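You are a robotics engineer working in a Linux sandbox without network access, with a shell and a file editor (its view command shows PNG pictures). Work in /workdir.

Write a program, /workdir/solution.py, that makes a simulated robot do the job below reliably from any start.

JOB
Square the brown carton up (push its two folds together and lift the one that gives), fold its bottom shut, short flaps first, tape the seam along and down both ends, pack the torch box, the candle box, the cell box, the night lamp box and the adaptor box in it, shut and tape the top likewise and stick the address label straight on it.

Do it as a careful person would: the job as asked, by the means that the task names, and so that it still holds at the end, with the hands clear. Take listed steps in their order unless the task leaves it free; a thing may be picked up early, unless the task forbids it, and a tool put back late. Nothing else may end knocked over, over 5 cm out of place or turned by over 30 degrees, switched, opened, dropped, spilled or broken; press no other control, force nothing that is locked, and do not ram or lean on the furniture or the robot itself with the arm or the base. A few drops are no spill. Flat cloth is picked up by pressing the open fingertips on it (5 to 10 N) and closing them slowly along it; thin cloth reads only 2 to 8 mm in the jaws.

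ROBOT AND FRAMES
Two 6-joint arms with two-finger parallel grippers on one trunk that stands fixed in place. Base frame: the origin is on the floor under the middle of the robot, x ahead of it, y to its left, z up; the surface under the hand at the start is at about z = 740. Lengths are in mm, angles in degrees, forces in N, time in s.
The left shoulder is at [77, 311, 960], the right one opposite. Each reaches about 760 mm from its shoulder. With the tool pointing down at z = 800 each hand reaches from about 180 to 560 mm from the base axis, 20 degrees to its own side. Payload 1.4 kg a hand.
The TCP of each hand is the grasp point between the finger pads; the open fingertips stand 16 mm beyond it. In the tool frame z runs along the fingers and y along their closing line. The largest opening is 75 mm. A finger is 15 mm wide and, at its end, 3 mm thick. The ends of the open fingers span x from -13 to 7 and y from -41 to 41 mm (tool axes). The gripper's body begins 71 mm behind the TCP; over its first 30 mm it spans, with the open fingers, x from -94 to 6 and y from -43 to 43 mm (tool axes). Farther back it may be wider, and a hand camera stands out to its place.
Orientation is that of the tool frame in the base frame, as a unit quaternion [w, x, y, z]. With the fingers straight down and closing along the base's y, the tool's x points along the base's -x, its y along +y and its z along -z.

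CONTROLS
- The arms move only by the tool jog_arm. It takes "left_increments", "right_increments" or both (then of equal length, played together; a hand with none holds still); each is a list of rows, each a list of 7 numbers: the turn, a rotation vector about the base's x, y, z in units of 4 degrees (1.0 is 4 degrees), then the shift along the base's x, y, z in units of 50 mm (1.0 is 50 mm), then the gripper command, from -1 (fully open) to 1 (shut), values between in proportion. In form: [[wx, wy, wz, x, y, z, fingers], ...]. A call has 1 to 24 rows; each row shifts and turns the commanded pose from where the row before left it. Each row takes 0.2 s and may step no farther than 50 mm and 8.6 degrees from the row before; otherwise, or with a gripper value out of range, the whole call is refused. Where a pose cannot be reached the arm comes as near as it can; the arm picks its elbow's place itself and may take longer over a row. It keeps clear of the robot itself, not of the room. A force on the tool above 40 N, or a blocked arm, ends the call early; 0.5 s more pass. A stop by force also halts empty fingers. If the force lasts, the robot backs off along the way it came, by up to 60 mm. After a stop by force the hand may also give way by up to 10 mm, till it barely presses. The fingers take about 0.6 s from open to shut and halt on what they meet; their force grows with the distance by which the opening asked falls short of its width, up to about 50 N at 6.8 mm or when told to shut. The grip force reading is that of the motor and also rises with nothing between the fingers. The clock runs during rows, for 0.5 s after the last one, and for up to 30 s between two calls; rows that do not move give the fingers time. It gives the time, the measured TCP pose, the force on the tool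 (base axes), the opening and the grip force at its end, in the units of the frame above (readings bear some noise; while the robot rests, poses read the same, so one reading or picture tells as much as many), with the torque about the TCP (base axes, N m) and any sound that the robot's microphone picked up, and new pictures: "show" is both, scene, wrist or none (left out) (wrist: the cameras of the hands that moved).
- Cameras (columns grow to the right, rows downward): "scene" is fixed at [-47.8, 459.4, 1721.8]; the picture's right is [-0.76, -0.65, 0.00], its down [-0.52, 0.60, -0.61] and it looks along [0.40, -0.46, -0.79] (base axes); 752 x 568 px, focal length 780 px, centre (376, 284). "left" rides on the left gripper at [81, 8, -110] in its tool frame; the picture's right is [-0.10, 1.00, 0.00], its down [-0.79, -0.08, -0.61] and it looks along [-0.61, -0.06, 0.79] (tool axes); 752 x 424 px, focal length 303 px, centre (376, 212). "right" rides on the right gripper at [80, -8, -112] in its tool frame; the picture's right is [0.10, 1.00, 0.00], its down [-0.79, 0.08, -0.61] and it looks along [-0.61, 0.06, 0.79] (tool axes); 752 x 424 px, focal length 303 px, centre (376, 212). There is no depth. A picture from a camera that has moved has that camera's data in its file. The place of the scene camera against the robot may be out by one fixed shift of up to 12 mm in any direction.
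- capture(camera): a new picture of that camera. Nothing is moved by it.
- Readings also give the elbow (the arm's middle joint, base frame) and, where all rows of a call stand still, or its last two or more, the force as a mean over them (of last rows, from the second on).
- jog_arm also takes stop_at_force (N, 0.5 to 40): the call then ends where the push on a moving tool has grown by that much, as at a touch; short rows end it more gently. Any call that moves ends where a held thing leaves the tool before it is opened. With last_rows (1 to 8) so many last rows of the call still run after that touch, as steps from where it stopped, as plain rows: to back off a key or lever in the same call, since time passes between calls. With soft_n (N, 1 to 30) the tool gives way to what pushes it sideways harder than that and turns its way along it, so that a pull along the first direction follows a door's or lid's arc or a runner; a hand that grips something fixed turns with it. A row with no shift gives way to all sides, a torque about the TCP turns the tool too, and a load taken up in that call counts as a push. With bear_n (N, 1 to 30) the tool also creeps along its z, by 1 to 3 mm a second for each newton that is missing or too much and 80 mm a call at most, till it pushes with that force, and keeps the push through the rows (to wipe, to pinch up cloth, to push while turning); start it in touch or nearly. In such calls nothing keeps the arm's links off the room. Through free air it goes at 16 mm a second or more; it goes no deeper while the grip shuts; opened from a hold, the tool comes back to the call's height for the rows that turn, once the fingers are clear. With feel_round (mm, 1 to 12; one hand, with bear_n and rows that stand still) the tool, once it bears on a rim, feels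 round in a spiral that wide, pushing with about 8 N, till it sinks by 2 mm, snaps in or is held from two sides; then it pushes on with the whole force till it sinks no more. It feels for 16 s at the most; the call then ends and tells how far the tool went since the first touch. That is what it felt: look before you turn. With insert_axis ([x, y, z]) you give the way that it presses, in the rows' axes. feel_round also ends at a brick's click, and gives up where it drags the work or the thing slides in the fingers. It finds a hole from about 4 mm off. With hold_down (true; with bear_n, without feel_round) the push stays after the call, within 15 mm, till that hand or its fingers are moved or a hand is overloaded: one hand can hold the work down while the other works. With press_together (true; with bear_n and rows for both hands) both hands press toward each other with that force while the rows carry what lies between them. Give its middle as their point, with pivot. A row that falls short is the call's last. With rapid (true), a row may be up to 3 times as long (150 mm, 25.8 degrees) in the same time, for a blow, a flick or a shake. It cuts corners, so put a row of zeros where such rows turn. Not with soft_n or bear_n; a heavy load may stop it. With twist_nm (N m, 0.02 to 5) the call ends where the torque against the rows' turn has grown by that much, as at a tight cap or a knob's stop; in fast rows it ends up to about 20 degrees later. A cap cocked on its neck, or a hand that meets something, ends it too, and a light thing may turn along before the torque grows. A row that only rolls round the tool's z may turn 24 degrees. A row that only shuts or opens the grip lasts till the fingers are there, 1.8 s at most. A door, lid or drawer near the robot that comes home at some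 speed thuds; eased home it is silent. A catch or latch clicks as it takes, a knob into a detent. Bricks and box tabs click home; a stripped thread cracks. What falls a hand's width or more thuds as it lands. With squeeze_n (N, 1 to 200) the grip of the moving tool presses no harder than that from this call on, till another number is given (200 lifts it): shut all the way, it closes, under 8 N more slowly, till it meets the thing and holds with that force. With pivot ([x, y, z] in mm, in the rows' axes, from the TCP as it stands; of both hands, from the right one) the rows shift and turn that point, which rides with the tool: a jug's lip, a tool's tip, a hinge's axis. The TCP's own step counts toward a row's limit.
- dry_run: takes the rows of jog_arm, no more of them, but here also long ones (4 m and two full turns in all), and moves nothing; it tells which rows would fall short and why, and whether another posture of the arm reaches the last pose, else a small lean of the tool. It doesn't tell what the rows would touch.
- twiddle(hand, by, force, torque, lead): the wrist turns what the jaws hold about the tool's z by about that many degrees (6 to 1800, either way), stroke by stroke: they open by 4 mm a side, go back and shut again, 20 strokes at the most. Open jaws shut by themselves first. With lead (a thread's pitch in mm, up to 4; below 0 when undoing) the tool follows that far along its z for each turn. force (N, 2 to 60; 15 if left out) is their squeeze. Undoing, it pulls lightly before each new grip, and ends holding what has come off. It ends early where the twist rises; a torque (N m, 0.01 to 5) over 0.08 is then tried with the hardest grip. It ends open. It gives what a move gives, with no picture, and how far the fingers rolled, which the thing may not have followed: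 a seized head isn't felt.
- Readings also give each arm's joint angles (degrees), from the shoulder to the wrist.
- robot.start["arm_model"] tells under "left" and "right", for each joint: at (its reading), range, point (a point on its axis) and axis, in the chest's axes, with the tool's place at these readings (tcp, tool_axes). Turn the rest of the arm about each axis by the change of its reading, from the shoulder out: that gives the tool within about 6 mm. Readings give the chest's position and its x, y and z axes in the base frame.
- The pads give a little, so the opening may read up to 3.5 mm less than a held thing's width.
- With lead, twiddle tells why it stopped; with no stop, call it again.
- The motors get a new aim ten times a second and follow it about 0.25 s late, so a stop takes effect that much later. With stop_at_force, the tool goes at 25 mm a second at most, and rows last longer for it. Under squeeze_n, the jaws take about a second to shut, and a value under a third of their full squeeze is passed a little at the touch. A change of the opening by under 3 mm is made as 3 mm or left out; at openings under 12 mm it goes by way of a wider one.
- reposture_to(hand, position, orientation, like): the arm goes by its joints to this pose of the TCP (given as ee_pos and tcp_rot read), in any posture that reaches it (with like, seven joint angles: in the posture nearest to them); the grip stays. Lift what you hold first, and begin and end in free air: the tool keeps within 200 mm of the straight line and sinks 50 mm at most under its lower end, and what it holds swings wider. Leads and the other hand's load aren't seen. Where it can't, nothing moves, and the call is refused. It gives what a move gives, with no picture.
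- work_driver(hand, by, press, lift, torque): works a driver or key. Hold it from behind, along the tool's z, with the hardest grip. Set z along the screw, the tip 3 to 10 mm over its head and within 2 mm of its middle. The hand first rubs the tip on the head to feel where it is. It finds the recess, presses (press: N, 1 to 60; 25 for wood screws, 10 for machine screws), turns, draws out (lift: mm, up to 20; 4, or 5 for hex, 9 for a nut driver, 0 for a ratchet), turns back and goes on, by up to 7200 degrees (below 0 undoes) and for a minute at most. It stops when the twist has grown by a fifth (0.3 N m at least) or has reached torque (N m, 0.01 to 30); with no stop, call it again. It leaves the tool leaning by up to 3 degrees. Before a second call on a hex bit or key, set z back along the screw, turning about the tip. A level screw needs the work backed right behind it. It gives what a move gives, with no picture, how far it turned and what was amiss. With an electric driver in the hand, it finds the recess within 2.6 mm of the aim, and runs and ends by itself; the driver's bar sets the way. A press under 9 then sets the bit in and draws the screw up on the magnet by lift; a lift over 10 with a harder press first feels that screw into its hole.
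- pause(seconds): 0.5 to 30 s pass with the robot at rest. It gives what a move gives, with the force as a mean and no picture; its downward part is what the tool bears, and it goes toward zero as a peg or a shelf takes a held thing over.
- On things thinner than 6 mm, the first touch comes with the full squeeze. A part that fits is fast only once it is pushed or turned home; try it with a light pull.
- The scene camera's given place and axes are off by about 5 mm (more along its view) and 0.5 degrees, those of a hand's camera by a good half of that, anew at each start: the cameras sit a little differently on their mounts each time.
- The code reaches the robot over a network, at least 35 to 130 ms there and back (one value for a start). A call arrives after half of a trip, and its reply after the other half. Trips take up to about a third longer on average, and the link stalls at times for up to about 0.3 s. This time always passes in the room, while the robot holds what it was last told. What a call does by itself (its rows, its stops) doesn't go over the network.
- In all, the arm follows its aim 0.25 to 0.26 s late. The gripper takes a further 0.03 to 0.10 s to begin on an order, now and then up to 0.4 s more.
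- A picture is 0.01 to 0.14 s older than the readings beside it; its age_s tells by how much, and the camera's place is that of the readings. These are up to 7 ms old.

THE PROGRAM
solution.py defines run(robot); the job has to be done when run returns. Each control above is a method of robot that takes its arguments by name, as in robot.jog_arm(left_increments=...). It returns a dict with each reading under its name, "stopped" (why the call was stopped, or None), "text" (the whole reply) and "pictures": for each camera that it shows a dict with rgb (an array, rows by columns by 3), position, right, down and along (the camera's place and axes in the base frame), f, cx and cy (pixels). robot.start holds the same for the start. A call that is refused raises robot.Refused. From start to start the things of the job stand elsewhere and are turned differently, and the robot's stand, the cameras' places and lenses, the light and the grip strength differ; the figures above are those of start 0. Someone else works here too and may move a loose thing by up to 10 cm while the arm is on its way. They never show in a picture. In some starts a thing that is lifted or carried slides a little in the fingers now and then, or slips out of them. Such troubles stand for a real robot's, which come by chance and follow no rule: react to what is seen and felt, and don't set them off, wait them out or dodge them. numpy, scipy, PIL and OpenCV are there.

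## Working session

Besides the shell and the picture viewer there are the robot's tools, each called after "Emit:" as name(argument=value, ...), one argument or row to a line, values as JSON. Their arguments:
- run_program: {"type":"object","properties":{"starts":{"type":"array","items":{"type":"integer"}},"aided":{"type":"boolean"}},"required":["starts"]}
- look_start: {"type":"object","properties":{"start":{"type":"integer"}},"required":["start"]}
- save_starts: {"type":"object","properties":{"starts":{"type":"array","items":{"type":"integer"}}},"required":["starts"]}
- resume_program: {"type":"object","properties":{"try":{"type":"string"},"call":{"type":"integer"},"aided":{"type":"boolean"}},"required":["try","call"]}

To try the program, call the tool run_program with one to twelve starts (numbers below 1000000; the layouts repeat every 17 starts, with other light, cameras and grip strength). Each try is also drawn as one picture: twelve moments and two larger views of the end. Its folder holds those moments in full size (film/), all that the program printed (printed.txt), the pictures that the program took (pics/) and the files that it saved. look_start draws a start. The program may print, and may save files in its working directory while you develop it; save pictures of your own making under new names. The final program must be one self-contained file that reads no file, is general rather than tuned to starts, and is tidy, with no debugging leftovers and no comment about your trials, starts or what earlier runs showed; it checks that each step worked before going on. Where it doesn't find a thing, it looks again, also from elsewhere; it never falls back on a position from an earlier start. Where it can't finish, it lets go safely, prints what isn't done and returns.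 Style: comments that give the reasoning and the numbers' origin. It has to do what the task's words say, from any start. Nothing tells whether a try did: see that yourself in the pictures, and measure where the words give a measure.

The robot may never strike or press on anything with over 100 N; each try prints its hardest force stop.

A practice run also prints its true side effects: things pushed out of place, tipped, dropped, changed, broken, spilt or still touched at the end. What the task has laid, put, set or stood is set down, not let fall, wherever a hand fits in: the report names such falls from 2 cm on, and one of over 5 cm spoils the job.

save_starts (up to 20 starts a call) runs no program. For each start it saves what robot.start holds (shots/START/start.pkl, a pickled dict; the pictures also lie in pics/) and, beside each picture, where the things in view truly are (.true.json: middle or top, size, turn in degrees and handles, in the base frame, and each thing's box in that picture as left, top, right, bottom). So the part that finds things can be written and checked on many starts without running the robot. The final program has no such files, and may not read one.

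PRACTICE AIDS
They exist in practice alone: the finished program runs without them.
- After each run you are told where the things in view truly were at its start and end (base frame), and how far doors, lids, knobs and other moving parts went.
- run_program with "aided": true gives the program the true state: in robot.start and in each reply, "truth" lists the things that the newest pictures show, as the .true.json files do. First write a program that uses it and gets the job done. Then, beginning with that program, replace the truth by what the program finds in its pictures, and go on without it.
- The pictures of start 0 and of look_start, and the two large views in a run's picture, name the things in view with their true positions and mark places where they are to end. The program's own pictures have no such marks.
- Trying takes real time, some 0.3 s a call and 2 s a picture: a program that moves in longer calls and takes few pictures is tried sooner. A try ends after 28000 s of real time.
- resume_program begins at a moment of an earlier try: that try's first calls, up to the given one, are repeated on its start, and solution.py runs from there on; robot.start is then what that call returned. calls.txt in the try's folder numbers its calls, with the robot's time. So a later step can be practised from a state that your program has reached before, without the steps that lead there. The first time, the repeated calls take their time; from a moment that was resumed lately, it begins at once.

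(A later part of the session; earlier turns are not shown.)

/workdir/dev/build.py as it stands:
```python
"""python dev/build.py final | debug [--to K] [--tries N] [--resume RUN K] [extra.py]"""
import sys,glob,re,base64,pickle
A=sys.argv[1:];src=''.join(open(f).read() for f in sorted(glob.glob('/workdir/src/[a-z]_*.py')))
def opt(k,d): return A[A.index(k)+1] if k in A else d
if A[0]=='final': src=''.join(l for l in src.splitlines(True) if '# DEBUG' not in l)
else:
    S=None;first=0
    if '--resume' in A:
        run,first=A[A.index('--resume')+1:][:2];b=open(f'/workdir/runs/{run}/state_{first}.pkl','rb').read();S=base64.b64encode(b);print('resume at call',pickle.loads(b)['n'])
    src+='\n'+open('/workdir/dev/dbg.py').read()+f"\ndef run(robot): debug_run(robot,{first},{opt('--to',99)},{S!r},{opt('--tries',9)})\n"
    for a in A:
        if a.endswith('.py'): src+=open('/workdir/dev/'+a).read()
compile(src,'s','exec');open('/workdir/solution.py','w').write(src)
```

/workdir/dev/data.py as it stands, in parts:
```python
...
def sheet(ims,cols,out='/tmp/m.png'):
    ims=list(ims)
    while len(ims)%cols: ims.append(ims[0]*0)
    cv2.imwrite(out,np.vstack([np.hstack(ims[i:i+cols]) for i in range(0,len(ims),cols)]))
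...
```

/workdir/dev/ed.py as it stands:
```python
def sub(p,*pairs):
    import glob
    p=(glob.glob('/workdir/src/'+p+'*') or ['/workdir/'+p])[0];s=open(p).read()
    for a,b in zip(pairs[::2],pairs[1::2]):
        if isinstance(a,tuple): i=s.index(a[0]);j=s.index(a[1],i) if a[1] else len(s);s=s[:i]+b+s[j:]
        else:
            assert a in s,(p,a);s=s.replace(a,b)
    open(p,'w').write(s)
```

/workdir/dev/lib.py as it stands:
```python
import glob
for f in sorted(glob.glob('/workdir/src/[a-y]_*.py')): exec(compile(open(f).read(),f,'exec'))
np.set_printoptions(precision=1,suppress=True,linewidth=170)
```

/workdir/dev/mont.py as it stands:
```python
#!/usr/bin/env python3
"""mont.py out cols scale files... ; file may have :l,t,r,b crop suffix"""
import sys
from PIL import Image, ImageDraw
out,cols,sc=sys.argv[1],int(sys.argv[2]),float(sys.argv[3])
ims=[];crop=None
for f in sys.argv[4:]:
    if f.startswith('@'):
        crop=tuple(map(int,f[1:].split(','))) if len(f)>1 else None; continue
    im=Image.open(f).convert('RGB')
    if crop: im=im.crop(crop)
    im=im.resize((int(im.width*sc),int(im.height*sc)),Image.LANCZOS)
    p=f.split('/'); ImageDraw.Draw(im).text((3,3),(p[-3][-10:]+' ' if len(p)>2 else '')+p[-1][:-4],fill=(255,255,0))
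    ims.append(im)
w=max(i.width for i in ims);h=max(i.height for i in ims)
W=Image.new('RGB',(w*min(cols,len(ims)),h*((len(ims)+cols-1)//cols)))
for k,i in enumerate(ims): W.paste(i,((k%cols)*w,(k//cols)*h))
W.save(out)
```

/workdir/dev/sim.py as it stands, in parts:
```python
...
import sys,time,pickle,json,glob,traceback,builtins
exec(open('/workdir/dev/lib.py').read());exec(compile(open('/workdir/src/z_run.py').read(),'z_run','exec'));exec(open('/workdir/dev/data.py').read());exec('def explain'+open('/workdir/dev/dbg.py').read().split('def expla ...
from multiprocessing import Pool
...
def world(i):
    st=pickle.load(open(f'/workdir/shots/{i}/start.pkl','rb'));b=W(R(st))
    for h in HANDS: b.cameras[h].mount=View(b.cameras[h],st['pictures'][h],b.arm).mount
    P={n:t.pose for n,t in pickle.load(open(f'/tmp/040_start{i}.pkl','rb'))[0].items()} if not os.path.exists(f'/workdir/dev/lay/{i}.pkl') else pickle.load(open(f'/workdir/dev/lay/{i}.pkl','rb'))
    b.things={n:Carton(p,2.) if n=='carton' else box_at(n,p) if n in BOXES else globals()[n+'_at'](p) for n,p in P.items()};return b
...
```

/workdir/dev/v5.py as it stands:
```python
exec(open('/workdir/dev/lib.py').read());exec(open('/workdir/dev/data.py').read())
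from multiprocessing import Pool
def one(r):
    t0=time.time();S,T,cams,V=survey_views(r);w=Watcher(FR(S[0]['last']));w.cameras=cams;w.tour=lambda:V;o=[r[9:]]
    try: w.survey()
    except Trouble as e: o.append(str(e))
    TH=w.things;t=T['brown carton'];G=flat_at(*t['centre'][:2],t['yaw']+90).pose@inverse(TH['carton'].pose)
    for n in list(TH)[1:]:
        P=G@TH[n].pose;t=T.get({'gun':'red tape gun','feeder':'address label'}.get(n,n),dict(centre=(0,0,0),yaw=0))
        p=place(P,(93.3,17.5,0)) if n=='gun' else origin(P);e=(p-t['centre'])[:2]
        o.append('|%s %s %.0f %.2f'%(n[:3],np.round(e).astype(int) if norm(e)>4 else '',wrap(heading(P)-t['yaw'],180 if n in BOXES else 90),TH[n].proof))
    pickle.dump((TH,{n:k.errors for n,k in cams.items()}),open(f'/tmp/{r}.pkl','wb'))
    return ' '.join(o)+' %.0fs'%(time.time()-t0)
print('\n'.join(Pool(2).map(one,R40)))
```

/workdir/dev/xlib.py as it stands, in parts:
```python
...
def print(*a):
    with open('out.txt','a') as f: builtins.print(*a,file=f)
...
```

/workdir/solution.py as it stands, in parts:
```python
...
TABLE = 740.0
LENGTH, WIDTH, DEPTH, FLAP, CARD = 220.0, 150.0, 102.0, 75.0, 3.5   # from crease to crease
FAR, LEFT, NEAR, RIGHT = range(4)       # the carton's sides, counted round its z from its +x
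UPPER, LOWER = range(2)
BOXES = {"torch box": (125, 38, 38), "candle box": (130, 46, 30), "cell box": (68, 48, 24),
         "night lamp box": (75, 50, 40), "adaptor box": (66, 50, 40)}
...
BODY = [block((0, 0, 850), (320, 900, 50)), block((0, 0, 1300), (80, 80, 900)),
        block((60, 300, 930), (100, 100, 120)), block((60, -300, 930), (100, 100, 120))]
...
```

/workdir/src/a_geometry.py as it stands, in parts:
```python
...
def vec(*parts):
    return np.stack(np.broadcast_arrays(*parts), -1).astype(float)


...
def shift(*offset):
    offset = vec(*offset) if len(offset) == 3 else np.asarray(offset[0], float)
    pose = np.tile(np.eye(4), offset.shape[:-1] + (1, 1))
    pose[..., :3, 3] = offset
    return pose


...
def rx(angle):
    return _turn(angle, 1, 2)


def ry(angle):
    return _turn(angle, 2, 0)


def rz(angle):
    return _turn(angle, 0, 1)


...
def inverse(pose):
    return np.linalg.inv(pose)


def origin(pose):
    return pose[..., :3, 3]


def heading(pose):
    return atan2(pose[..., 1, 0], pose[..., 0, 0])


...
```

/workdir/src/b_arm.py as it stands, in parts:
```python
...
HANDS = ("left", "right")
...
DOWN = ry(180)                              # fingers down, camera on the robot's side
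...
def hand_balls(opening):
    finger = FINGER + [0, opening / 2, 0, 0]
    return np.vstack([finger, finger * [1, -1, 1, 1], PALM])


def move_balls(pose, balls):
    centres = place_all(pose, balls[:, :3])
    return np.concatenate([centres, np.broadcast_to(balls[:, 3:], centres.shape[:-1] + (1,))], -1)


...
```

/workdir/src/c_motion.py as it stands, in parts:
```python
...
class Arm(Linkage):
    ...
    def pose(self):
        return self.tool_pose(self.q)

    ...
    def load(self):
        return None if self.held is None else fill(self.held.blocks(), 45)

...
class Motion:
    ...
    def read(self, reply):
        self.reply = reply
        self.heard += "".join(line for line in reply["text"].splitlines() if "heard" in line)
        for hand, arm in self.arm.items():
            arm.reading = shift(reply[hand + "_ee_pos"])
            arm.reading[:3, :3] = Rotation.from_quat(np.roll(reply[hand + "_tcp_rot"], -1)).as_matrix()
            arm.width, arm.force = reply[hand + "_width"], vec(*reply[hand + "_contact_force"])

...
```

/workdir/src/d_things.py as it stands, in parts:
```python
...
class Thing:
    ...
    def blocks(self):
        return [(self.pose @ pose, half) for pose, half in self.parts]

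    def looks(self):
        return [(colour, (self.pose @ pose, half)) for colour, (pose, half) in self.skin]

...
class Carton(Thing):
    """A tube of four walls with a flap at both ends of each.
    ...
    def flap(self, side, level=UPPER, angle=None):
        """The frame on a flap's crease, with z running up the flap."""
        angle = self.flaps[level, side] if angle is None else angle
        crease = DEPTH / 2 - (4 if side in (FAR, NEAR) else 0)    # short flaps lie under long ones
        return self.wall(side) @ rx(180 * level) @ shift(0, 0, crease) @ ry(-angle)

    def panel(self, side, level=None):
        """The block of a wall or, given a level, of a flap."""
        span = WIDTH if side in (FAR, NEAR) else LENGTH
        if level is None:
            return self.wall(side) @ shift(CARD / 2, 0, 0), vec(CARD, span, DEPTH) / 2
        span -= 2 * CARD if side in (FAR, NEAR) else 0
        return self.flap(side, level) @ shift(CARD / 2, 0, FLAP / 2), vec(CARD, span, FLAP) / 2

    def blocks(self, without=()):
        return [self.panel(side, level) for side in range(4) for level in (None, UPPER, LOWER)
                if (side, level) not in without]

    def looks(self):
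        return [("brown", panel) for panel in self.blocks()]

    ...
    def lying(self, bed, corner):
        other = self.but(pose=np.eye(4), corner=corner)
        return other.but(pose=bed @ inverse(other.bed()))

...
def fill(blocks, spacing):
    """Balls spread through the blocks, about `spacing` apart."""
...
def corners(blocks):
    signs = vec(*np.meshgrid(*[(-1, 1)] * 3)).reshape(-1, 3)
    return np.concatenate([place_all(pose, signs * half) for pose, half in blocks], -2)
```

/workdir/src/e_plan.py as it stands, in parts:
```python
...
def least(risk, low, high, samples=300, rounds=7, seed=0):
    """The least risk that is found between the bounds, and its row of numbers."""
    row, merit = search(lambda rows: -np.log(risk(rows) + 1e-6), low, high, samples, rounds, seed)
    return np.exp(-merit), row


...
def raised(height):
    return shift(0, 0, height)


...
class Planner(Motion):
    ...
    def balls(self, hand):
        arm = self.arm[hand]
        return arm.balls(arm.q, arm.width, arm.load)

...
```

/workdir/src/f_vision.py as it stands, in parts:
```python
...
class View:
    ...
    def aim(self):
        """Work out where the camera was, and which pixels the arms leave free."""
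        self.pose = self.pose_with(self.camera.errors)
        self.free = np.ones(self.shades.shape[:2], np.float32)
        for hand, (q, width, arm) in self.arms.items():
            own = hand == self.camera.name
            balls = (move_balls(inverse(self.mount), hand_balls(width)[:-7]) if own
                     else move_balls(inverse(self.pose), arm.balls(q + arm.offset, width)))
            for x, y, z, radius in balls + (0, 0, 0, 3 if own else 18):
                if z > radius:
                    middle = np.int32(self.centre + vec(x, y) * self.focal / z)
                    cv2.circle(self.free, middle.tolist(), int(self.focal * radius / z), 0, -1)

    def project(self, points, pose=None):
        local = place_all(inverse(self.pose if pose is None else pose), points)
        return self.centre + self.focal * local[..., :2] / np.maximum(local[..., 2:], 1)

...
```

```bash
cd /workdir && ls dev/build.py && cat dev/t0.py dev/t1.py dev/e11.py | cut -c1-260
```

```text
dev/build.py
class X(Planner):
    def __init__(s,robot):
        super().__init__(Spy(robot))
        for h in HANDS:
            s.arm[h].offset=OFF5[h];s.anchor(h)
            if robot.start[h+'_finger_force']>3 and s.arm[h].width<70: s.arm[h].opening=0
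        for n,p in zip(BOXES,((402,399,-8),(284,288,93),(648,256,-21),(490,240,-4),(606,55,-100))):
            s.things[n]=Thing(shift(p[0],p[1],TABLE+BOXES[n][2]/2)@rz(p[2]),[block((0,0,0),BOXES[n])])
        s.things['feeder']=Thing(shift(630,-210,815),[block((35,0,-38),(120,96,74)),block((0,0,0),(114,76,1))])
        s.things['gun']=gun_at(shift(346,-372,769)@rz(2))
    def move(s,poses,*a,**k):
        for h,p in poses.items():
            q,m=joints(h,np.reshape(p,(-1,4,4)))
            if m.min()<1: log('!! IK',s.robot.n,h,q[m.argmin()],m.min())
        return super().move(poses,*a,**k)
    def go(s,speed=200,**p): s.move(p,speed=speed)
    def shot(s,*cams,pat='carton'):
        for c in cams: r=s.robot.capture(camera=c)
        return brief(r,pat)
    def see(s):
        T=s.shot('scene');c=s.things['carton']
        if 'brown carton' in T:
            t=T['brown carton'];c.pose=shift(t['centre'])@rz(t['yaw']+180)@shift(0,-76.75,0)
    def fold(s,sides,angles,radii,hold,v=True):
        c=s.things['carton'];others=s.blocks('carton')
        def tool(side,row,t,r,out=0):
            f=c.flap(side,angle=t);R=c.wall(side)@ry(row[...,0])@rx(row[...,1])@rz(row[...,2])@DOWN
            return touching(R,place(f,(CARD+out,0,r)),-f[:3,0])
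        def risk(rows):
            tot=0
            for t,r,out in [(angles[0],radii[0],20)]+[(t,r,0) for t,r in zip(angles,radii)][:1:-3]:
                k=c.folded(sides.values(),t);T=[(sd,UPPER) for sd in sides.values()]
                tot=tot+s.risk({h:tool(sd,rows[:,3*i:3*i+3],t,r,out)[0] for i,(h,sd) in enumerate(sides.items())},0,others+k.blocks(T),[k.panel(*p) for p in T])
            return tot
        row=s.choose(risk,[15,-40,-180]*2,[50,40,180]*2,'fold',1200,12);rows={h:row[3*i:3*i+3] for i,h in enumerate(sides)}
        at=lambda t,r,out=0:{h:tool(sd,rows[h],t,r,out)[0] for h,sd in sides.items()}
        for h,p in at(angles[0],radii[0],25).items(): s.travel(h,p,opening=0)
        s.settle(at(angles[0],radii[0],3),2.5)
        F={h:4. for h in sides}
        for t,r in zip(angles,radii):
            P={}
            for h,sd in sides.items():
                f=c.flap(sd,angle=t);P[h]=(rotate(f,(-F[h],0,-np.interp(t,(20,50),(2,0)))),tool(sd,rows[h],t,r)[1])
            s.move(at(t,r),P,speed=60);o=[]
            for h,sd in sides.items():
                e=place(inverse(c.flap(sd,angle=t))@s.arm[h].pose,P[h][1])-(CARD,0,r);F[h]=np.clip(F[h]+.3*e[0],2,10);o+=[h[0],e,F[h]]
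            if v: log(t,*o)
        s.move(at(t,r),{h:(rotate(c.flap(sd,angle=t),(-F[h],0,0)),P[h][1]) for h,sd in sides.items()});s.shot('scene');s.wait(hold)
        s.move({h:[at(a,r)[h] for a in (t-20,t*.6)]+[shift(0,0,50)@at(t*.5,r)[h]] for h in sides},speed=100)
        c.flaps[UPPER,list(sides.values())]=.6*t
def touching(R,point,way,opening=0):
    R=R.copy();R[...,:3,3]=0
    b=hand_balls(opening)[[0,2,5,32,34,37]];n=rotate(inverse(R),way)
    reach=n@b[:,:3].T+b[:,3];w=np.exp(reach-reach.max(-1,keepdims=True));w/=w.sum(-1,keepdims=True)
    at=w@b[:,:3]+(w@b[:,3])[...,None]*n
    return shift(point)@R@shift(-at),at
def tip(P,at=(0,0,16)): return P@shift(-vec(*at))
up=lambda z:shift(0,0,z)
GRASP=shift(45,0,-2)@DOWN@rz(180)
def gunat(C,s,z,phi,b=0): return C@shift(s,b,z)@ry(phi)@rx(90)@shift(-ROLLER)@GRASP
def gstep(x,C,s,z,phi,F=(0,0),gain=1):
    x.move({'right':gunat(C,s,z,phi)},{'right':(rotate(C,(F[0],0,F[1])),place(inverse(GRASP),ROLLER))},learn=gain,speed=60)
    a=x.arm['right'];G=inverse(C)@a.pose@inverse(GRASP)
    log(x.robot.n,(round(s),round(z),phi),'roller',place(G,ROLLER),'phi %.0f'%atan2(-G[2,0],G[0,0]),'ax',np.degrees(G[[0,2],2]),'F',rotate(inverse(C),a.force),a.width)
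def holdgun(x,g):
    R=x.arm['right'];R.weight=(vec(0,0,4),place(inverse(g),GUN_BALANCE));R.load=fill(gun_at(inverse(g)).blocks(),60);x.things.pop('gun',0)
def hold_down(x,C,s0,s1,guns,heights):
    c=x.things['carton'].folded((LEFT,RIGHT),90);O=x.blocks('carton');at=vec(7,0,16)
    P=lambda r,z=0:tip(C@shift(r[...,0],0,z)@rz(r[...,1])@ry(-r[...,2])@DOWN,at)
    row=x.choose(lambda r:sum(x.risk({'left':P(r),'right':g},{'left':75,'right':22},O,c.blocks(),{'right':x.arm['right'].load}) for g in guns)+.02*(r[:,2]/40)**2,(s0,-50,10),(s1,50,50),'hold')
    x.travel('left',P(row,heights[0][0]+15),opening=75);x.settle({'left':P(row,heights[0][0])},2.5)
    for z,F in heights[1:]:
        x.move({'left':P(row,z)},{'left':(vec(0,0,-F),at)});log('hold',z,place(inverse(C)@x.arm['left'].pose,at),x.arm['left'].force)
    return lambda z:P(row,z)
def view(h,target,dist,az,el):
    R=rz(az)@ry(el-71.7)@DOWN;d=rotate(rz(az)@ry(el),(1,0,0))
    return shift(target-d*dist)@R@shift(-81,0,110)
def peek(x,target,az0,az1,pat='carton|tape',dist=270,h='left'):
    B=x.blocks();V=lambda r:view(h,target,dist,r[...,0],r[...,1])
    x.travel(h,V(x.choose(lambda r:x.risk({h:V(r)},75,B)+.01*(r[:,1]/40)**2,(az0,20),(az1,70),'peek')),opening=75);x.shot(h,pat=pat)
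def gservo(x,C,s,z,phi,n,F):
    """n: angle of the surface normal (90 = top); integrates only along the tangent"""
    if not hasattr(x,'drag'): x.drag=2.
    N=vec(cos(n),0,sin(n));T=vec(-sin(n),0,cos(n));f=-F*N+x.drag*T
    gstep(x,C,s,z,phi,f[[0,2]],0)
    e=(place(inverse(C)@x.arm['right'].pose@inverse(GRASP),ROLLER)-(s,0,z))@T;x.drag=np.clip(x.drag-.12*e,-2,6)
    return 'snap' in x.reply['text']
def press_top(x,C,guns,F=14):
    c=x.things['carton'];O=x.blocks('carton')
    P=lambda r,z=0:touching(C@rx(-r[...,1])@ry(-r[...,2])@rz(r[...,3])@DOWN,place(C,vec(r[...,0],55,z)),(0,0,-1.))
    row=x.choose(lambda r:sum(x.risk({'left':P(r)[0],'right':g},{'left':0,'right':22},O,c.blocks(),{'right':x.arm['right'].load}) for g in guns),(-20,0,0,-90),(80,55,45,90),'press')
    x.travel('left',P(row,25)[0],opening=0);x.move({'left':P(row,-2)[0]});x.move({'left':P(row)[0]},{'left':(vec(0,0,-F),P(row)[1])})
    return lambda z:P(row,z)[0]
def press_look(x,C,guns,target,F=14):
    c=x.things['carton'];O=x.blocks('carton')
    P=lambda r,z=0:touching(C@rx(-r[...,1])@ry(-r[...,2])@rz(r[...,3])@DOWN,place(C,vec(r[...,0],62,z)),(0,0,-1.))
    def seen(r):
        T=P(r)[0];d=place(inverse(T),place(C,target))-(81,8,-110);v=(d@vec(-.79,-.08,-.61))/(d@vec(-.61,-.06,.79))
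        cam=place(inverse(C)@T,(81,8,-110))
        return nearness(.5-abs(v),.1)+.1*nearness(-115-cam[...,0],10)+(cam[...,2]/200)**2
    row=x.choose(lambda r:seen(r)+sum(x.risk({'left':P(r)[0],'right':g},{'left':0,'right':22},O,c.blocks(),{'right':x.arm['right'].load}) for g in guns),(-70,0,0,-150),(40,60,45,150),'press')
    log(place(inverse(C)@P(row)[0],(81,8,-110)))
    x.travel('left',P(row,25)[0],opening=0);x.move({'left':P(row,-2)[0]});x.move({'left':P(row)[0]},{'left':(vec(0,0,-F),P(row)[1])})
    return lambda z:P(row,z)[0]
def cway(c,C0,to,u,lift=12):
    C=shift(origin(C0)+(origin(to)-origin(C0))*u)@twist(np.r_[0,0,0,rotation_vector(to@inverse(C0))*u])@shift(-origin(C0))@C0
    low=min(place_all(p,h*vec(*np.meshgrid(*[(-1,1)]*3)).reshape(-1,3))[:,2].min() for p,h in c.but(pose=C).blocks())
    return up(TABLE-low+lift)@C
def carry(x,h,side,level,to):
    c=x.things['carton'];O=x.blocks('carton');C0=c.pose;way=lambda u,lift=12:cway(c,C0,to,u,lift)
    def tool(r,C,out=0): return c.but(pose=C).flap(side,level)@shift(CARD/2,r[...,0],FLAP-12)@rx(r[...,1])@rz(90+180*np.round(r[...,2]))@shift(0,0,out)@DOWN
    def risk(r):
        t=x.risk({h:tool(r,C0)},40,O+c.blocks([(side,level)]),[c.panel(side,level)])
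        for C in (way(.5),way(1,0)):
            k=c.but(pose=C);t=t+x.risk({h:tool(r,C)},30,O+k.blocks([(side,level)]),[k.panel(side,level)])
        return t+.02*(r[:,0]/100)**2+.02*(r[:,1]/60)**2
    r=x.choose(risk,(-55,-70,0),(55,70,1),'carry')
    x.travel(h,tool(r,C0,70),opening=50);x.settle({h:tool(r,C0)},3);log(x.fingers(h,0))
    x.move({h:[tool(r,way(u)) for u in np.linspace(0,1,9)]},speed=120);x.shot('scene');x.move({h:tool(r,way(1,-1))},speed=40);x.fingers(h,40);c.pose=way(1,0)
    x.go(**{h:tool(r,c.pose,70)});x.shot('scene');log(origin(c.wall(LEFT)))
def quarter(x,pt=(-90,15),N=4):
    c=x.things['carton'];O=x.blocks('carton');C0=c.pose;A=shift(110,0,-126)
    def way(t,lift=0): return up(lift)@C0@shift(-np.interp(t,(0,65),(0,100)),0,0)@A@ry(t)@inverse(A)
    def tool(h,r,t,lift=0,out=0):
        m=-MIRROR[h];f=np.round(r[...,3]);at=vec(0,37.5*m*(1-2*f),16)
        R=C0@ry(r[...,0]+r[...,2]*t/90)@rx(-m*r[...,1])@rz(180*f)@DOWN;R[...,:3,3]=place(way(t,lift),(pt[0],m*(78.5+out),pt[1]))
        return R@shift(-at),at
    rows={}
    for h in HANDS:
        rows[h]=x.choose(lambda r:sum(x.risk({h:tool(h,r,t,0,12)[0]},75,O+c.but(pose=way(t)).blocks(),alone=True) for t in (0,45,90))+.1*(r[:,1]/30)**2+.1*(r[:,2]/90-1)**2,(-80,10,0,0),(0,45,90,1),'squeeze '+h,800,9)
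    P=lambda *a:{h:tool(h,rows[h],*a)[0] for h in HANDS}
    def go(steps,w,speed=80):
        x.move({h:[P(*a)[h] for a in steps] for h in HANDS},{h:(rotate(C0,(0,MIRROR[h]*N,w)),tool(h,rows[h],0)[1]) for h in HANDS},speed=speed)
        C=way(*steps[-1]);log(steps[-1],[place(inverse(C)@x.arm[h].pose,tool(h,rows[h],0)[1]) for h in HANDS],origin(c.but(pose=C).wall(LEFT)));x.shot('scene')
    for h in HANDS: x.travel(h,P(0,30,20)[h],opening=75)
    x.settle(P(0,0,10),2.5);go([(0,0)],0,40);go([(10,0),(20,0)],.3,40);go([(35,5),(50,10),(65,10)],.5);go([(75,0),(90,-3)],0,50)
    x.move(P(90,0,15),speed=60);x.move(P(90,50,25),speed=150);c.pose=way(90);x.shot('scene')
SLOTS=dict(zip(BOXES,((38,-35,0),(37,32,0),(-4,31,30),(10,-31,38),(70,31,30))))
def grip(size,r): return shift(r[...,0],0,size[2]/2-min(20,size[2]-8))@ry(-r[...,1])@DOWN@shift(0,0,-16)
def facing(h,P,turn=0):
    Q=P@rz(turn);return Q@rz(180*(Q[:2,0]@(origin(P)-ARM_BASE[h])[:2]<0))
def pick(x,h,n,T,g):
    a=x.arm[h];x.travel(h,up(15)@T@shift(0,0,-40),opening=75);x.settle({h:T});log(n,'width',x.fingers(h,0,10),x.fingers(h,0,10));t=x.things.pop(n)
    a.load=fill(t.but(pose=inverse(g)).blocks(),30);x.go(80,**{h:up(15)@T@shift(0,0,-30)});log(a.force,x.reply[h+'_moment']);return t
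def drop(x,h,n,t,T,g,w):
    a=x.arm[h];x.settle({h:up(8)@T});x.move({h:up(-1)@T},speed=30);x.fingers(h,w,10);a.load=None;t.pose=T@inverse(g);x.things[n]=t
def sync(x,n,*cams):
    T=x.shot(*cams,pat=n)
    if n in T: x.things[n].pose=shift(T[n]['centre'])@rz(T[n]['yaw'])
def stage(x,n,h='left',turn=0):
    t=x.things[n];sz=BOXES[n];O=x.blocks(n);Q=facing(h,t.pose,turn);bl=fill(t.but(pose=np.eye(4)).blocks(),30)
    G=lambda r:rz(turn)@grip(sz,r);D=lambda r:shift(r[...,2],r[...,3],TABLE+sz[2]/2)@rz(r[...,4])
    def risk(r):
        z=0*r[:,0]
        return x.risk({h:Q@grip(sz,r)},75,O)+x.risk({h:D(r)@G(r)},75,O)+nearness(gaps(move_balls(D(r),bl),O).min(-1),6)+sum(x.risk({'left':D(r)@grip(sz,vec(z,l))},75,O,alone=True) for l in (0,30))+.01*(r[:,0]/10)**2
    r=x.choose(risk,(-10,0,290,100,-90),(10,55,480,340,40),'stage',600)
    pick(x,h,n,Q@grip(sz,r),G(r));T=D(r)@G(r);x.travel(h,up(45)@T);drop(x,h,n,t,T,G(r),75);x.go(**{h:up(45)@T});log(origin(t.pose),heading(t.pose));sync(x,n,h)
def pack(x,n,again=True):
    h='left';t=x.things[n];sz=BOXES[n];O=x.blocks(n);Q=facing(h,t.pose);c=x.things['carton'];s,b,z=SLOTS[n];w=sz[1]+7;bl=fill(t.but(pose=np.eye(4)).blocks(),30)
    D=lambda r,u=0:c.pose@shift(s+r[...,3]*u**2,b*(1-.5*u),-44+z+sz[2]/2+(195-z)*u)@rx(r[...,2]*np.sign(b))@ry(-r[...,4]*u**2)
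    def risk(r):
        g=grip(sz,r)
        return x.risk({h:Q@g},75,O)+np.max([x.risk({h:D(r,u)@g},w,O)+nearness(gaps(move_balls(D(r,u),bl),c.blocks()).min(-1),3)*(u>0) for u in (0,.25,.5,.75,1)],0)+.05*((r[:,0]-5)/15)**2+.03*(r[:,2]/8)**2
    try:
        r=x.choose(risk,(-12,-10,0,-40,-10),(22,40,12,40,30),'pack '+n)
        if risk(r[None])[0]>.6 and again: raise Trouble()
    except Trouble:
        if not again: raise
        stage(x,n,turn=90*(n=='adaptor box'));return pack(x,n,False)
    g=grip(sz,r);pick(x,h,n,Q@g,g);x.travel(h,D(r,1)@g,180);x.move({h:[D(r,u)@g for u in (.75,.5,.25)]},speed=100,learn=.8)
    drop(x,h,n,t,D(r)@g,g,w);x.shot(h,pat=n);log(origin(t.pose));x.move({h:[D(r,u)@g for u in (.25,.5,.75,.95)]},speed=150);x.shot(h,pat='box|carton')
class Pusher:
    def __init__(s,hand,c,side,row,last): s.hand,s.c,s.side,s.row,s.last,s.F=hand,c,side,row,last,4.
    def tool(s,t,out=0):
        r=s.row;f=s.c.flap(s.side,angle=t);u=t/s.last
        R=s.c.wall(s.side)@ry(r[...,0]+(r[...,1]-r[...,0])*u)@rx(r[...,2]+(r[...,3]-r[...,2])*u)@rz(r[...,4])@DOWN
        return touching(R,place(f,vec(CARD+out,r[...,5],np.interp(t,(0,25,70,150),(64,63,54,48)))),-f[:3,0])
def pushers(x,sides,lasts,extra=lambda P:0,ys=(0,0)):
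    c=x.things['carton'];O=x.blocks('carton');mk=lambda r:[Pusher(h,c,sd,r[...,6*i:6*i+6],l) for i,(h,sd,l) in enumerate(zip(HANDS,sides,lasts))]
    def risk(r):
        P=mk(r);tot=extra(P)
        for u,out in ((0,20),(.35,0),(.65,0),(1,0)):
            k=c.but();k.flaps[UPPER,list(sides)]=np.minimum(u*max(lasts),lasts);T=[(sd,UPPER) for sd in sides];tools={p.hand:p.tool(k.flaps[UPPER,p.side],out)[0] for p in P}
            tot=tot+x.risk(tools,0,O+k.blocks(T),[k.panel(*p) for p in T])
            for p in P: tot=tot+nearness(-(tools[p.hand][...,:3,2]@k.flap(p.side)[:3,0])-.1,.05)+nearness(gaps(move_balls(tools[p.hand],hand_balls(0)[np.r_[14:32,46:64]]),[k.panel(p.side,UPPER)]).min(-1),2)
        return tot+.01*((r[:,[2,3,8,9]]/30)**2).sum(1)
    return mk(x.choose(risk,[v for y in ys for v in (25,-25,-40,-40,-180,y-3)],[v for y in ys for v in (60,45,40,40,180,y+3)],'fold',1200,12))
def meet(x,P):
    for p in P: x.travel(p.hand,p.tool(0,25)[0],opening=0)
    x.settle({p.hand:p.tool(0,3)[0] for p in P},2.5)
def push(x,P,angles):
    c=x.things['carton']
    for t in angles:
        x.move({p.hand:p.tool(t)[0] for p in P},{p.hand:(rotate(c.flap(p.side,angle=t),(-p.F,0,-np.interp(t,(20,50),(2,0)))),p.tool(t)[1]) for p in P},speed=60);o=[]
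        for p in P:
            T,at=p.tool(t);e=rotate(inverse(c.flap(p.side,angle=t)),place(x.arm[p.hand].pose,at)-place(T,at));p.F=np.clip(p.F+.3*e[0],2,10);o+=[p.hand[0],e,p.F];c.flaps[UPPER,p.side]=t
        log(t,*o)
def leave(x,P,rest):
    c=x.things['carton'];t=c.flaps[UPPER,P[0].side]
    x.move({p.hand:[p.tool(a,3)[0] for a in ((t+rest)/2,rest)]+[up(35)@p.tool(rest,15)[0]] for p in P},speed=100)
    for p in P: c.flaps[UPPER,p.side]=rest
def run(robot):
    x = X(robot);x.grip['right']=1-2*36/75;x.sync()
    c=np.array([421,29,740.]); A=rz(4)
    W=lambda a,b,z: c+A@[a,b,z]
    RR=A@rx(35)@DOWN;lo=np.array([-3,-18,16.])
    def arc(t,Ft=3,Fr=6,out=0):
        r=np.array([0,-np.cos(np.radians(t)),np.sin(np.radians(t))]);tg=np.array([0,r[2],-r[1]])
        p=np.array([0,-110,3.5])+(150+out)*r+[0,21/np.tan(np.radians(max(t,55))),-21+3.5];p[2]=max(p[2],0)
        return push('right',tip(W(*p),RR,lo),A@(Ft*tg-Fr*r),lo)
    c=np.array([410,17,740.]);A=rz(1);th=np.radians(88.6)
    al=40;R0=rz(al)@tool([1,0,0],y=[0,0,1]);R0=max((R0,R0@rz(180)),key=lambda R:ik('right',[400,-150,980],rz(15)@np.array([[0,1,0],[0,0,-1],[-1,0,0]])@R)[1])
    g=np.array([-115,-150*np.cos(th),150*np.sin(th)+4])
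    x.go(right=jpath(x,'right',(W(-160,-40,230),A@ry(20)@R0)),gr=60)
    x.go(right=[(W(-160,-40,165),A@ry(20)@R0),(W(*g),A@ry(20)@R0)],tag='at',show='scene');brief(x)
    x.go(right=(W(*g)+[8,0,25],A@ry(15)@R0),gr=0,v=30,hold=3,tag='pinch',show='scene');brief(x)
    F=rz(15)@np.array([[0,1,0],[0,0,-1],[-1,0,0]]);o=np.array([400,-80,740+126.])+F@(g-[0,0,77])
    x.go(right=(W(*g)+[30,0,130],A@ry(25)@R0),left=cam_pose('left',[400,-80,900],330,-70,35),show='scene');brief(x)
    x.go(right=jpath(x,'right',(o+[0,0,70],F@R0)),left=x.cmd['left'],show='both',tag='air');brief(x)
    x.go(right=(o+[0,0,0],F@R0),left=x.cmd['left'],v=40,show='both',tag='down');brief(x)
    x.go(gr=40,hold=3);x.go(right=(o+[0,0,70],F@R0),left=x.cmd['left'],show='both');brief(x)
    x.save()
```

```bash
cd /workdir && export OMP_NUM_THREADS=1 OPENBLAS_NUM_THREADS=1 && cat > /tmp/lay.py <<'EOF'
exec(open('/workdir/dev/lib.py').read());exec(open('/workdir/dev/data.py').read())
import json
os.makedirs('/workdir/dev/lay',exist_ok=True)
ims=[]
for i in (0,1,2,3,4,6,7,8,9,10,11,13):
    TH=pickle.load(open(f'/tmp/040_start{i}.pkl','rb'))[0]
    if i==1: TH['table'].pose=shift(486,-45,740)
    pickle.dump({n:t.pose for n,t in TH.items()},open(f'/workdir/dev/lay/{i}.pkl','wb'))
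    im=np.full((330,440,3),255,np.uint8);k=.33
    px=lambda P:np.int32(np.c_[200-P[:,1]*k,325-P[:,0]*k])
    def poly(bl,col,fillit=True):
        for b in bl:
            h=cv2.convexHull(px(corners([b])));cv2.fillPoly(im,[h],col) if fillit else cv2.polylines(im,[h],1,col)
    poly([b for c,b in TH['table'].looks()],(215,215,215));poly(TH['table'].blocks(),(120,120,120),0)
    for n,c in dict(carton=(90,150,200),gun=(0,0,220),feeder=(60,60,60),board=(250,250,250)).items(): poly(TH[n].blocks(),c)
    for n,c in zip(BOXES,((0,0,0),(255,255,255),(0,130,255),(255,100,0),(0,160,0))): poly(TH[n].blocks(),c)
    poly(BODY,(200,0,200),0);bed=TH['carton'].bed()
    cv2.putText(im,'%d: %.0f %.0f %.0f'%(i,*origin(bed)[:2],heading(bed)),(120,318),0,.5,(0,0,0));ims.append(im)
sheet(ims,4)
EOF
python /tmp/lay.py
```

```text
(no output)
```

View /tmp/m.png

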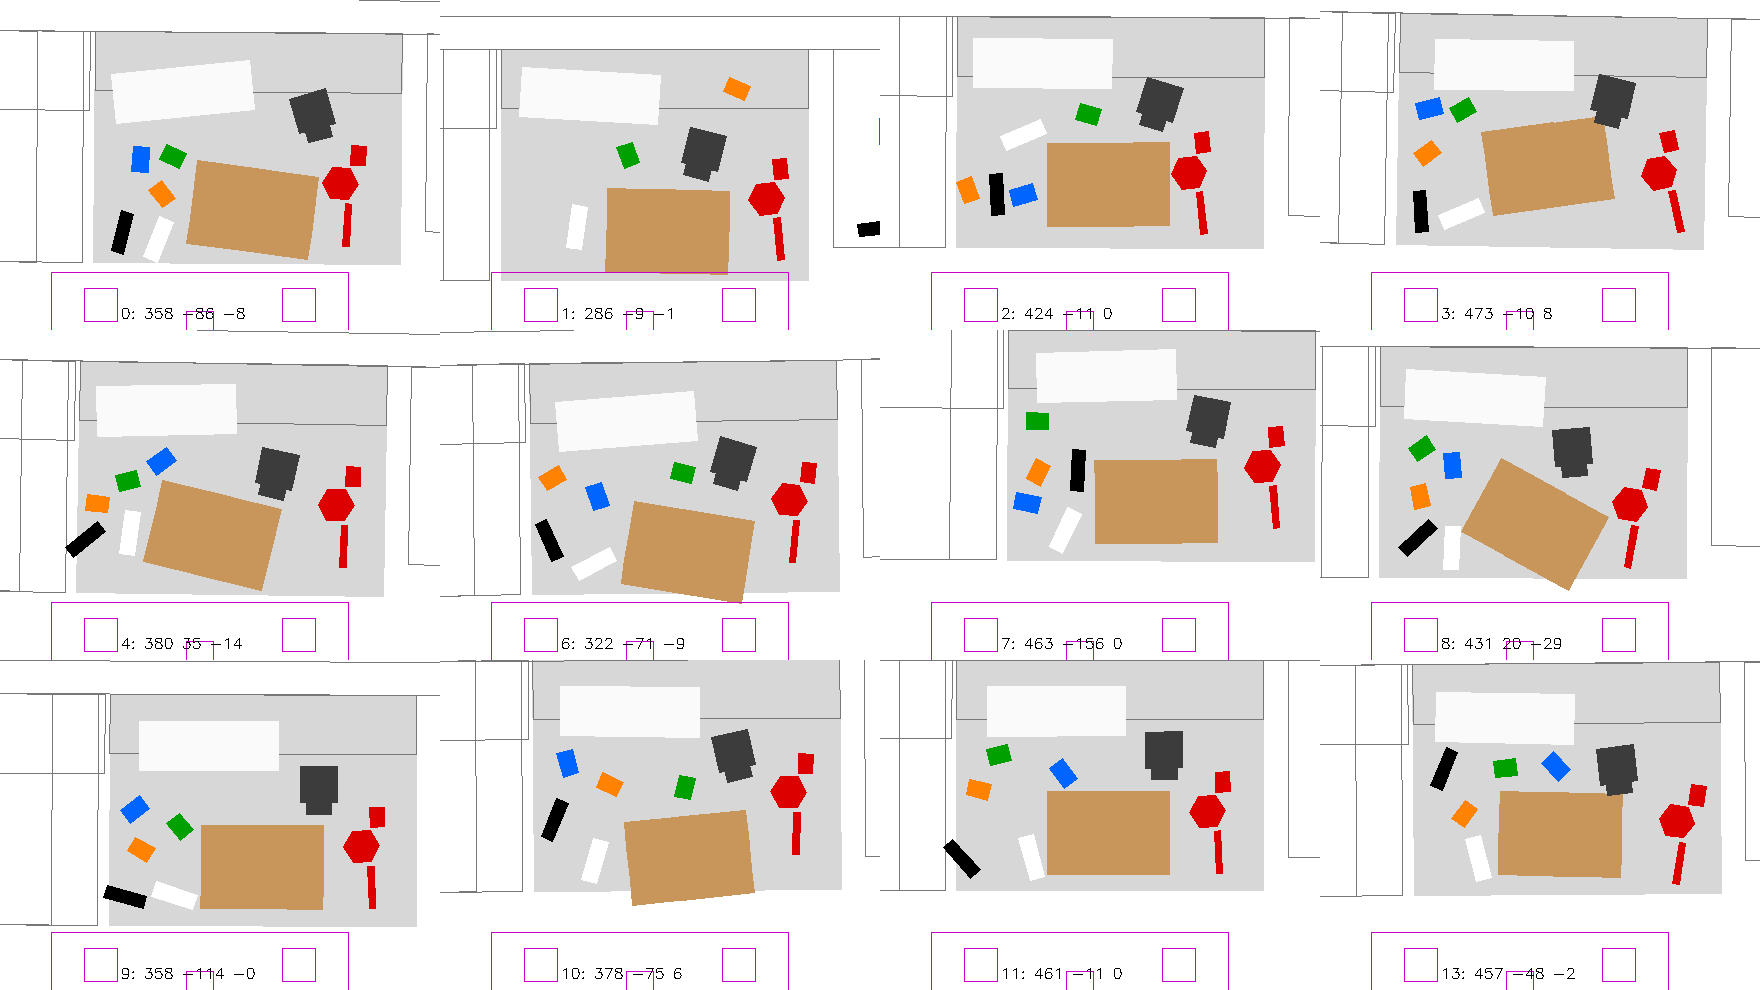

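```bash
cd /workdir && export OMP_NUM_THREADS=1 OPENBLAS_NUM_THREADS=1 && cat > /tmp/f1.py <<'EOF'
__name__='x'
exec(open('/workdir/dev/sim.py').read());OUT=sys.stdout
b=world(4);b.things={}
shape=Carton(np.eye(4),86.)
def pinch(side,row,out=0): return shape.flap(side,UPPER)@shift(CARD/2,row[...,0],FLAP-8)@ry(row[...,3])@rx(row[...,1])@rz(90+180*np.round(row[...,2]))@raised(out)@DOWN
for x in (290,330,380,430,480):
  for y,a in ((0,0),(-80,0),(-150,0),(0,-25),(0,20),(80,0)):
    c=shape.lying(shift(x,y,TABLE)@rz(a),86.);o=[]
    for h in HANDS:
        def risk(r): return sum(.5*b.risk({h:c.pose@pinch(LEFT,r,out)},36,c.blocks([(LEFT,UPPER)]),[c.panel(LEFT,UPPER)],alone=True) for out in (0,36))+.02*((r/(100,60,100,20))**2).sum(-1)
        v,r=least(risk,(-70,-80,0,-25),(70,80,1,25));o+=[h[0],'%.2f'%v,r.round()]
    print(x,y,a,*o)
EOF
python /tmp/f1.py
python - <<'EOF'
exec(open('/workdir/dev/ed.py').read())
sub('f_',('        for hand, (q, width, arm) in self.arms.items():','    def project'),'''        balls = [move_balls(inverse(self.pose), fill(BODY[:1], 40) + (0, 0, 0, 12))]
        for hand, (q, width, arm) in self.arms.items():
            if hand == self.camera.name:
                balls.append(move_balls(inverse(self.mount), hand_balls(width)[:-7] + (0, 0, 0, 3)))
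            else:
                balls.append(move_balls(inverse(self.pose), arm.balls(q + arm.offset, width) + (0, 0, 0, 18)))
        for x, y, z, radius in np.vstack(balls):
            if z > radius:
                middle = np.int32(self.centre + vec(x, y) * self.focal / z)
                cv2.circle(self.free, middle.tolist(), int(self.focal * radius / z), 0, -1)

''')
sub('dev/v5.py',"    pickle.dump((TH","    o.append(str(origin(TH['table'].pose)[:2].round()))\n    pickle.dump((TH")
EOF
timeout 400 python dev/v5.py; python dev/mont.py /tmp/m.png 3 0.8 shots/{1,5,12,14,15,16}/pics/000_scene.png
```

```text
290 0 0 l 3.32 [ 70. -33.   1.  25.] r 2.07 [-67.  29.   0.  25.]
290 -80 0 l 5.93 [-11. -69.   1.  25.] r 2.05 [13. 28.  0. 25.]
290 -150 0 l 6.20 [  7. -69.   1.  25.] r 2.83 [70. 25.  0. 24.]
290 0 -25 l 2.63 [48. -3.  1. 25.] r 29.36 [70. 79.  0. 25.]
290 0 20 l 17.43 [-70. -76.   1.  25.] r 2.55 [-30.   9.   0.  25.]
290 80 0 l 2.05 [  8. -28.   1.  25.] r 7.24 [14. 66.  0. 25.]
330 0 0 l 3.71 [ -9. -46.   1.  25.] r 2.94 [-70.  25.   0.  25.]
330 -80 0 l 1.35 [-12. -57.   1.  25.] r 2.80 [ 4. 23.  0. 25.]
330 -150 0 l 1.29 [ 37. -58.   1.  25.] r 2.68 [-39. -29.   0.  25.]
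330 0 -25 l 1.94 [70.  6.  1. 25.] r 2.84 [70. 19.  0. 25.]
330 0 20 l 4.03 [-47. -10.   1.  25.] r 1.73 [-70. -34.   0.  25.]
330 80 0 l 2.80 [ 16. -23.   1.  25.] r 1.59 [12. 57.  0. 25.]
380 0 0 l 0.13 [70. 19.  1. 25.] r 0.12 [-57. -20.   0.  25.]
380 -80 0 l 0.07 [  2. -44.   1.  25.] r 0.07 [-66. -20.   0.  25.]
380 -150 0 l 0.06 [ 10. -56.   1.  25.] r 0.06 [-13. -21.   0.  25.]
380 0 -25 l 0.07 [70. 25.  1. 25.] r 0.10 [70. 28.  0. 25.]
380 0 20 l 0.11 [-70. -26.   1.  25.] r 0.06 [-70. -23.   0.  25.]
380 80 0 l 0.08 [63. 20.  1. 25.] r 0.09 [ 1. 41.  0. 25.]
430 0 0 l 0.02 [ 19. -13.   1.  18.] r 0.02 [-24.   7.   0.  17.]
430 -80 0 l 0.03 [  6. -32.   1.  18.] r 0.02 [16.  0.  0. 16.]
430 -150 0 l 0.03 [ 17. -38.   1.  18.] r 0.03 [ 26. -11.   0.  19.]
430 0 -25 l 0.02 [ 6. 20.  1. 15.] r 0.03 [44. 32.  0. 14.]
430 0 20 l 0.02 [-20. -31.   1.  13.] r 0.02 [ -4. -16.   0.  15.]
430 80 0 l 0.02 [-5. -2.  1. 16.] r 0.03 [-6. 30.  0. 18.]
480 0 0 l 0.01 [ 0. -7.  1. 11.] r 0.01 [-2.  5.  0. 11.]
480 -80 0 l 0.01 [  5. -10.   1.  11.] r 0.01 [21. -1.  0. 12.]
480 -150 0 l 0.01 [  1. -11.   1.  11.] r 0.02 [38. -9.  0. 14.]
480 0 -25 l 0.01 [-15.  19.   1.  12.] r 0.01 [ 3. 29.  0. 11.]
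480 0 20 l 0.01 [ -5. -24.   1.  11.] r 0.01 [ 15. -16.   0.  12.]
480 80 0 l 0.01 [-11.  -0.   1.  12.] r 0.01 [-2.  9.  0. 11.]
0 |tab [ 535 -147] -1 0.66 |gun  -1 0.99 |fee [-4 -3] -1 0.90 |boa [705  50] 6 0.94 |tor  -1 0.90 |can  -0 0.81 |cel  0 0.94 |nig  -1 0.92 |ada  -0 0.93 [ 536. -145.] 13s
1 |tab [ 534 -280] -1 0.22 |gun  0 0.98 |fee  0 0.87 |boa [692 159] -3 0.87 |tor [   60 -1068] -61 0.71 |can  -0 0.89 |cel [ 262 -504] -5 0.52 |nig [  125 -1077] -32 0.55 |ada  -1 0.94 [ 533. -286.] 15s
2 |tab [584 -93] 0 0.70 |gun  0 0.97 |fee  1 0.92 |boa [792 115] 0 0.97 |tor  0 0.93 |can  1 0.76 |cel  0 0.95 |nig  0 0.90 |ada  0 0.91 [582. -93.] 13s
3 |tab [582 -95] -1 0.72 |gun  1 0.98 |fee  1 0.87 |boa [780  50] -0 0.95 |tor  -0 0.91 |can  -0 0.84 |cel  -1 0.97 |nig  -0 0.93 |ada  1 0.92 [587. -96.] 12s
4 |tab [534 -90] -0 0.71 |gun  -0 0.98 |fee  0 0.87 |boa [740 110] 2 0.94 |tor  -1 0.97 |can  -0 0.92 |cel  -0 0.96 |nig  -0 0.97 |ada  -1 0.96 [533. -97.] 13s
6 |tab [ 538 -145] -0 0.60 |gun  -0 0.98 |fee  -0 0.83 |boa [711  28] 3 0.90 |tor  -0 0.95 |can  -1 0.83 |cel [5 0] -1 0.96 |nig  -0 0.96 |ada  -1 0.95 [ 540. -136.] 12s
7 |tab [ 632 -247] 0 0.76 |gun  1 0.98 |fee  1 0.91 |boa [839 -78] 2 0.96 |tor  0 0.97 |can  -0 0.86 |cel  0 0.91 |nig  1 0.95 |ada  0 0.95 [ 635. -248.] 12s
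8 |tab [583 -42] -0 0.67 |gun  0 0.98 |fee  -1 0.89 |boa [780 136] -4 0.95 |tor  -1 0.95 |can  -0 0.88 |cel  -0 0.94 |nig  -1 0.98 |ada  -0 0.94 [583. -41.] 12s
9 |tab [ 532 -192] 0 0.70 |gun  0 0.98 |fee  0 0.91 |boa [726 -25] 0 0.94 |tor  0 0.87 |can  -0 0.83 |cel  -0 0.94 |nig  -0 0.96 |ada  0 0.95 [ 530. -192.] 12s
10 |tab [ 634 -143] 1 0.57 |gun [4 2] 1 0.99 |fee  1 0.91 |boa [826  31] -0 0.95 |tor  0 0.94 |can  0 0.84 |cel  0 0.96 |nig [-2  3] 0 0.90 |ada  1 0.94 [ 636. -143.] 11s
11 |tab [635 -96] -0 0.75 |gun  1 0.97 |fee  1 0.89 |boa [828  67] 0 0.94 |tor  -0 0.95 |can  0 0.87 |cel  -0 0.94 |nig  -0 0.90 |ada  1 0.95 [635. -92.] 12s
13 |tab [ 634 -137] 1 0.77 |gun  1 0.98 |fee  1 0.94 |boa [817  52] -1 0.96 |tor  -0 0.97 |can  1 0.89 |cel  0 0.95 |nig  -0 0.94 |ada  -0 0.94 [ 623. -143.] 11s
```

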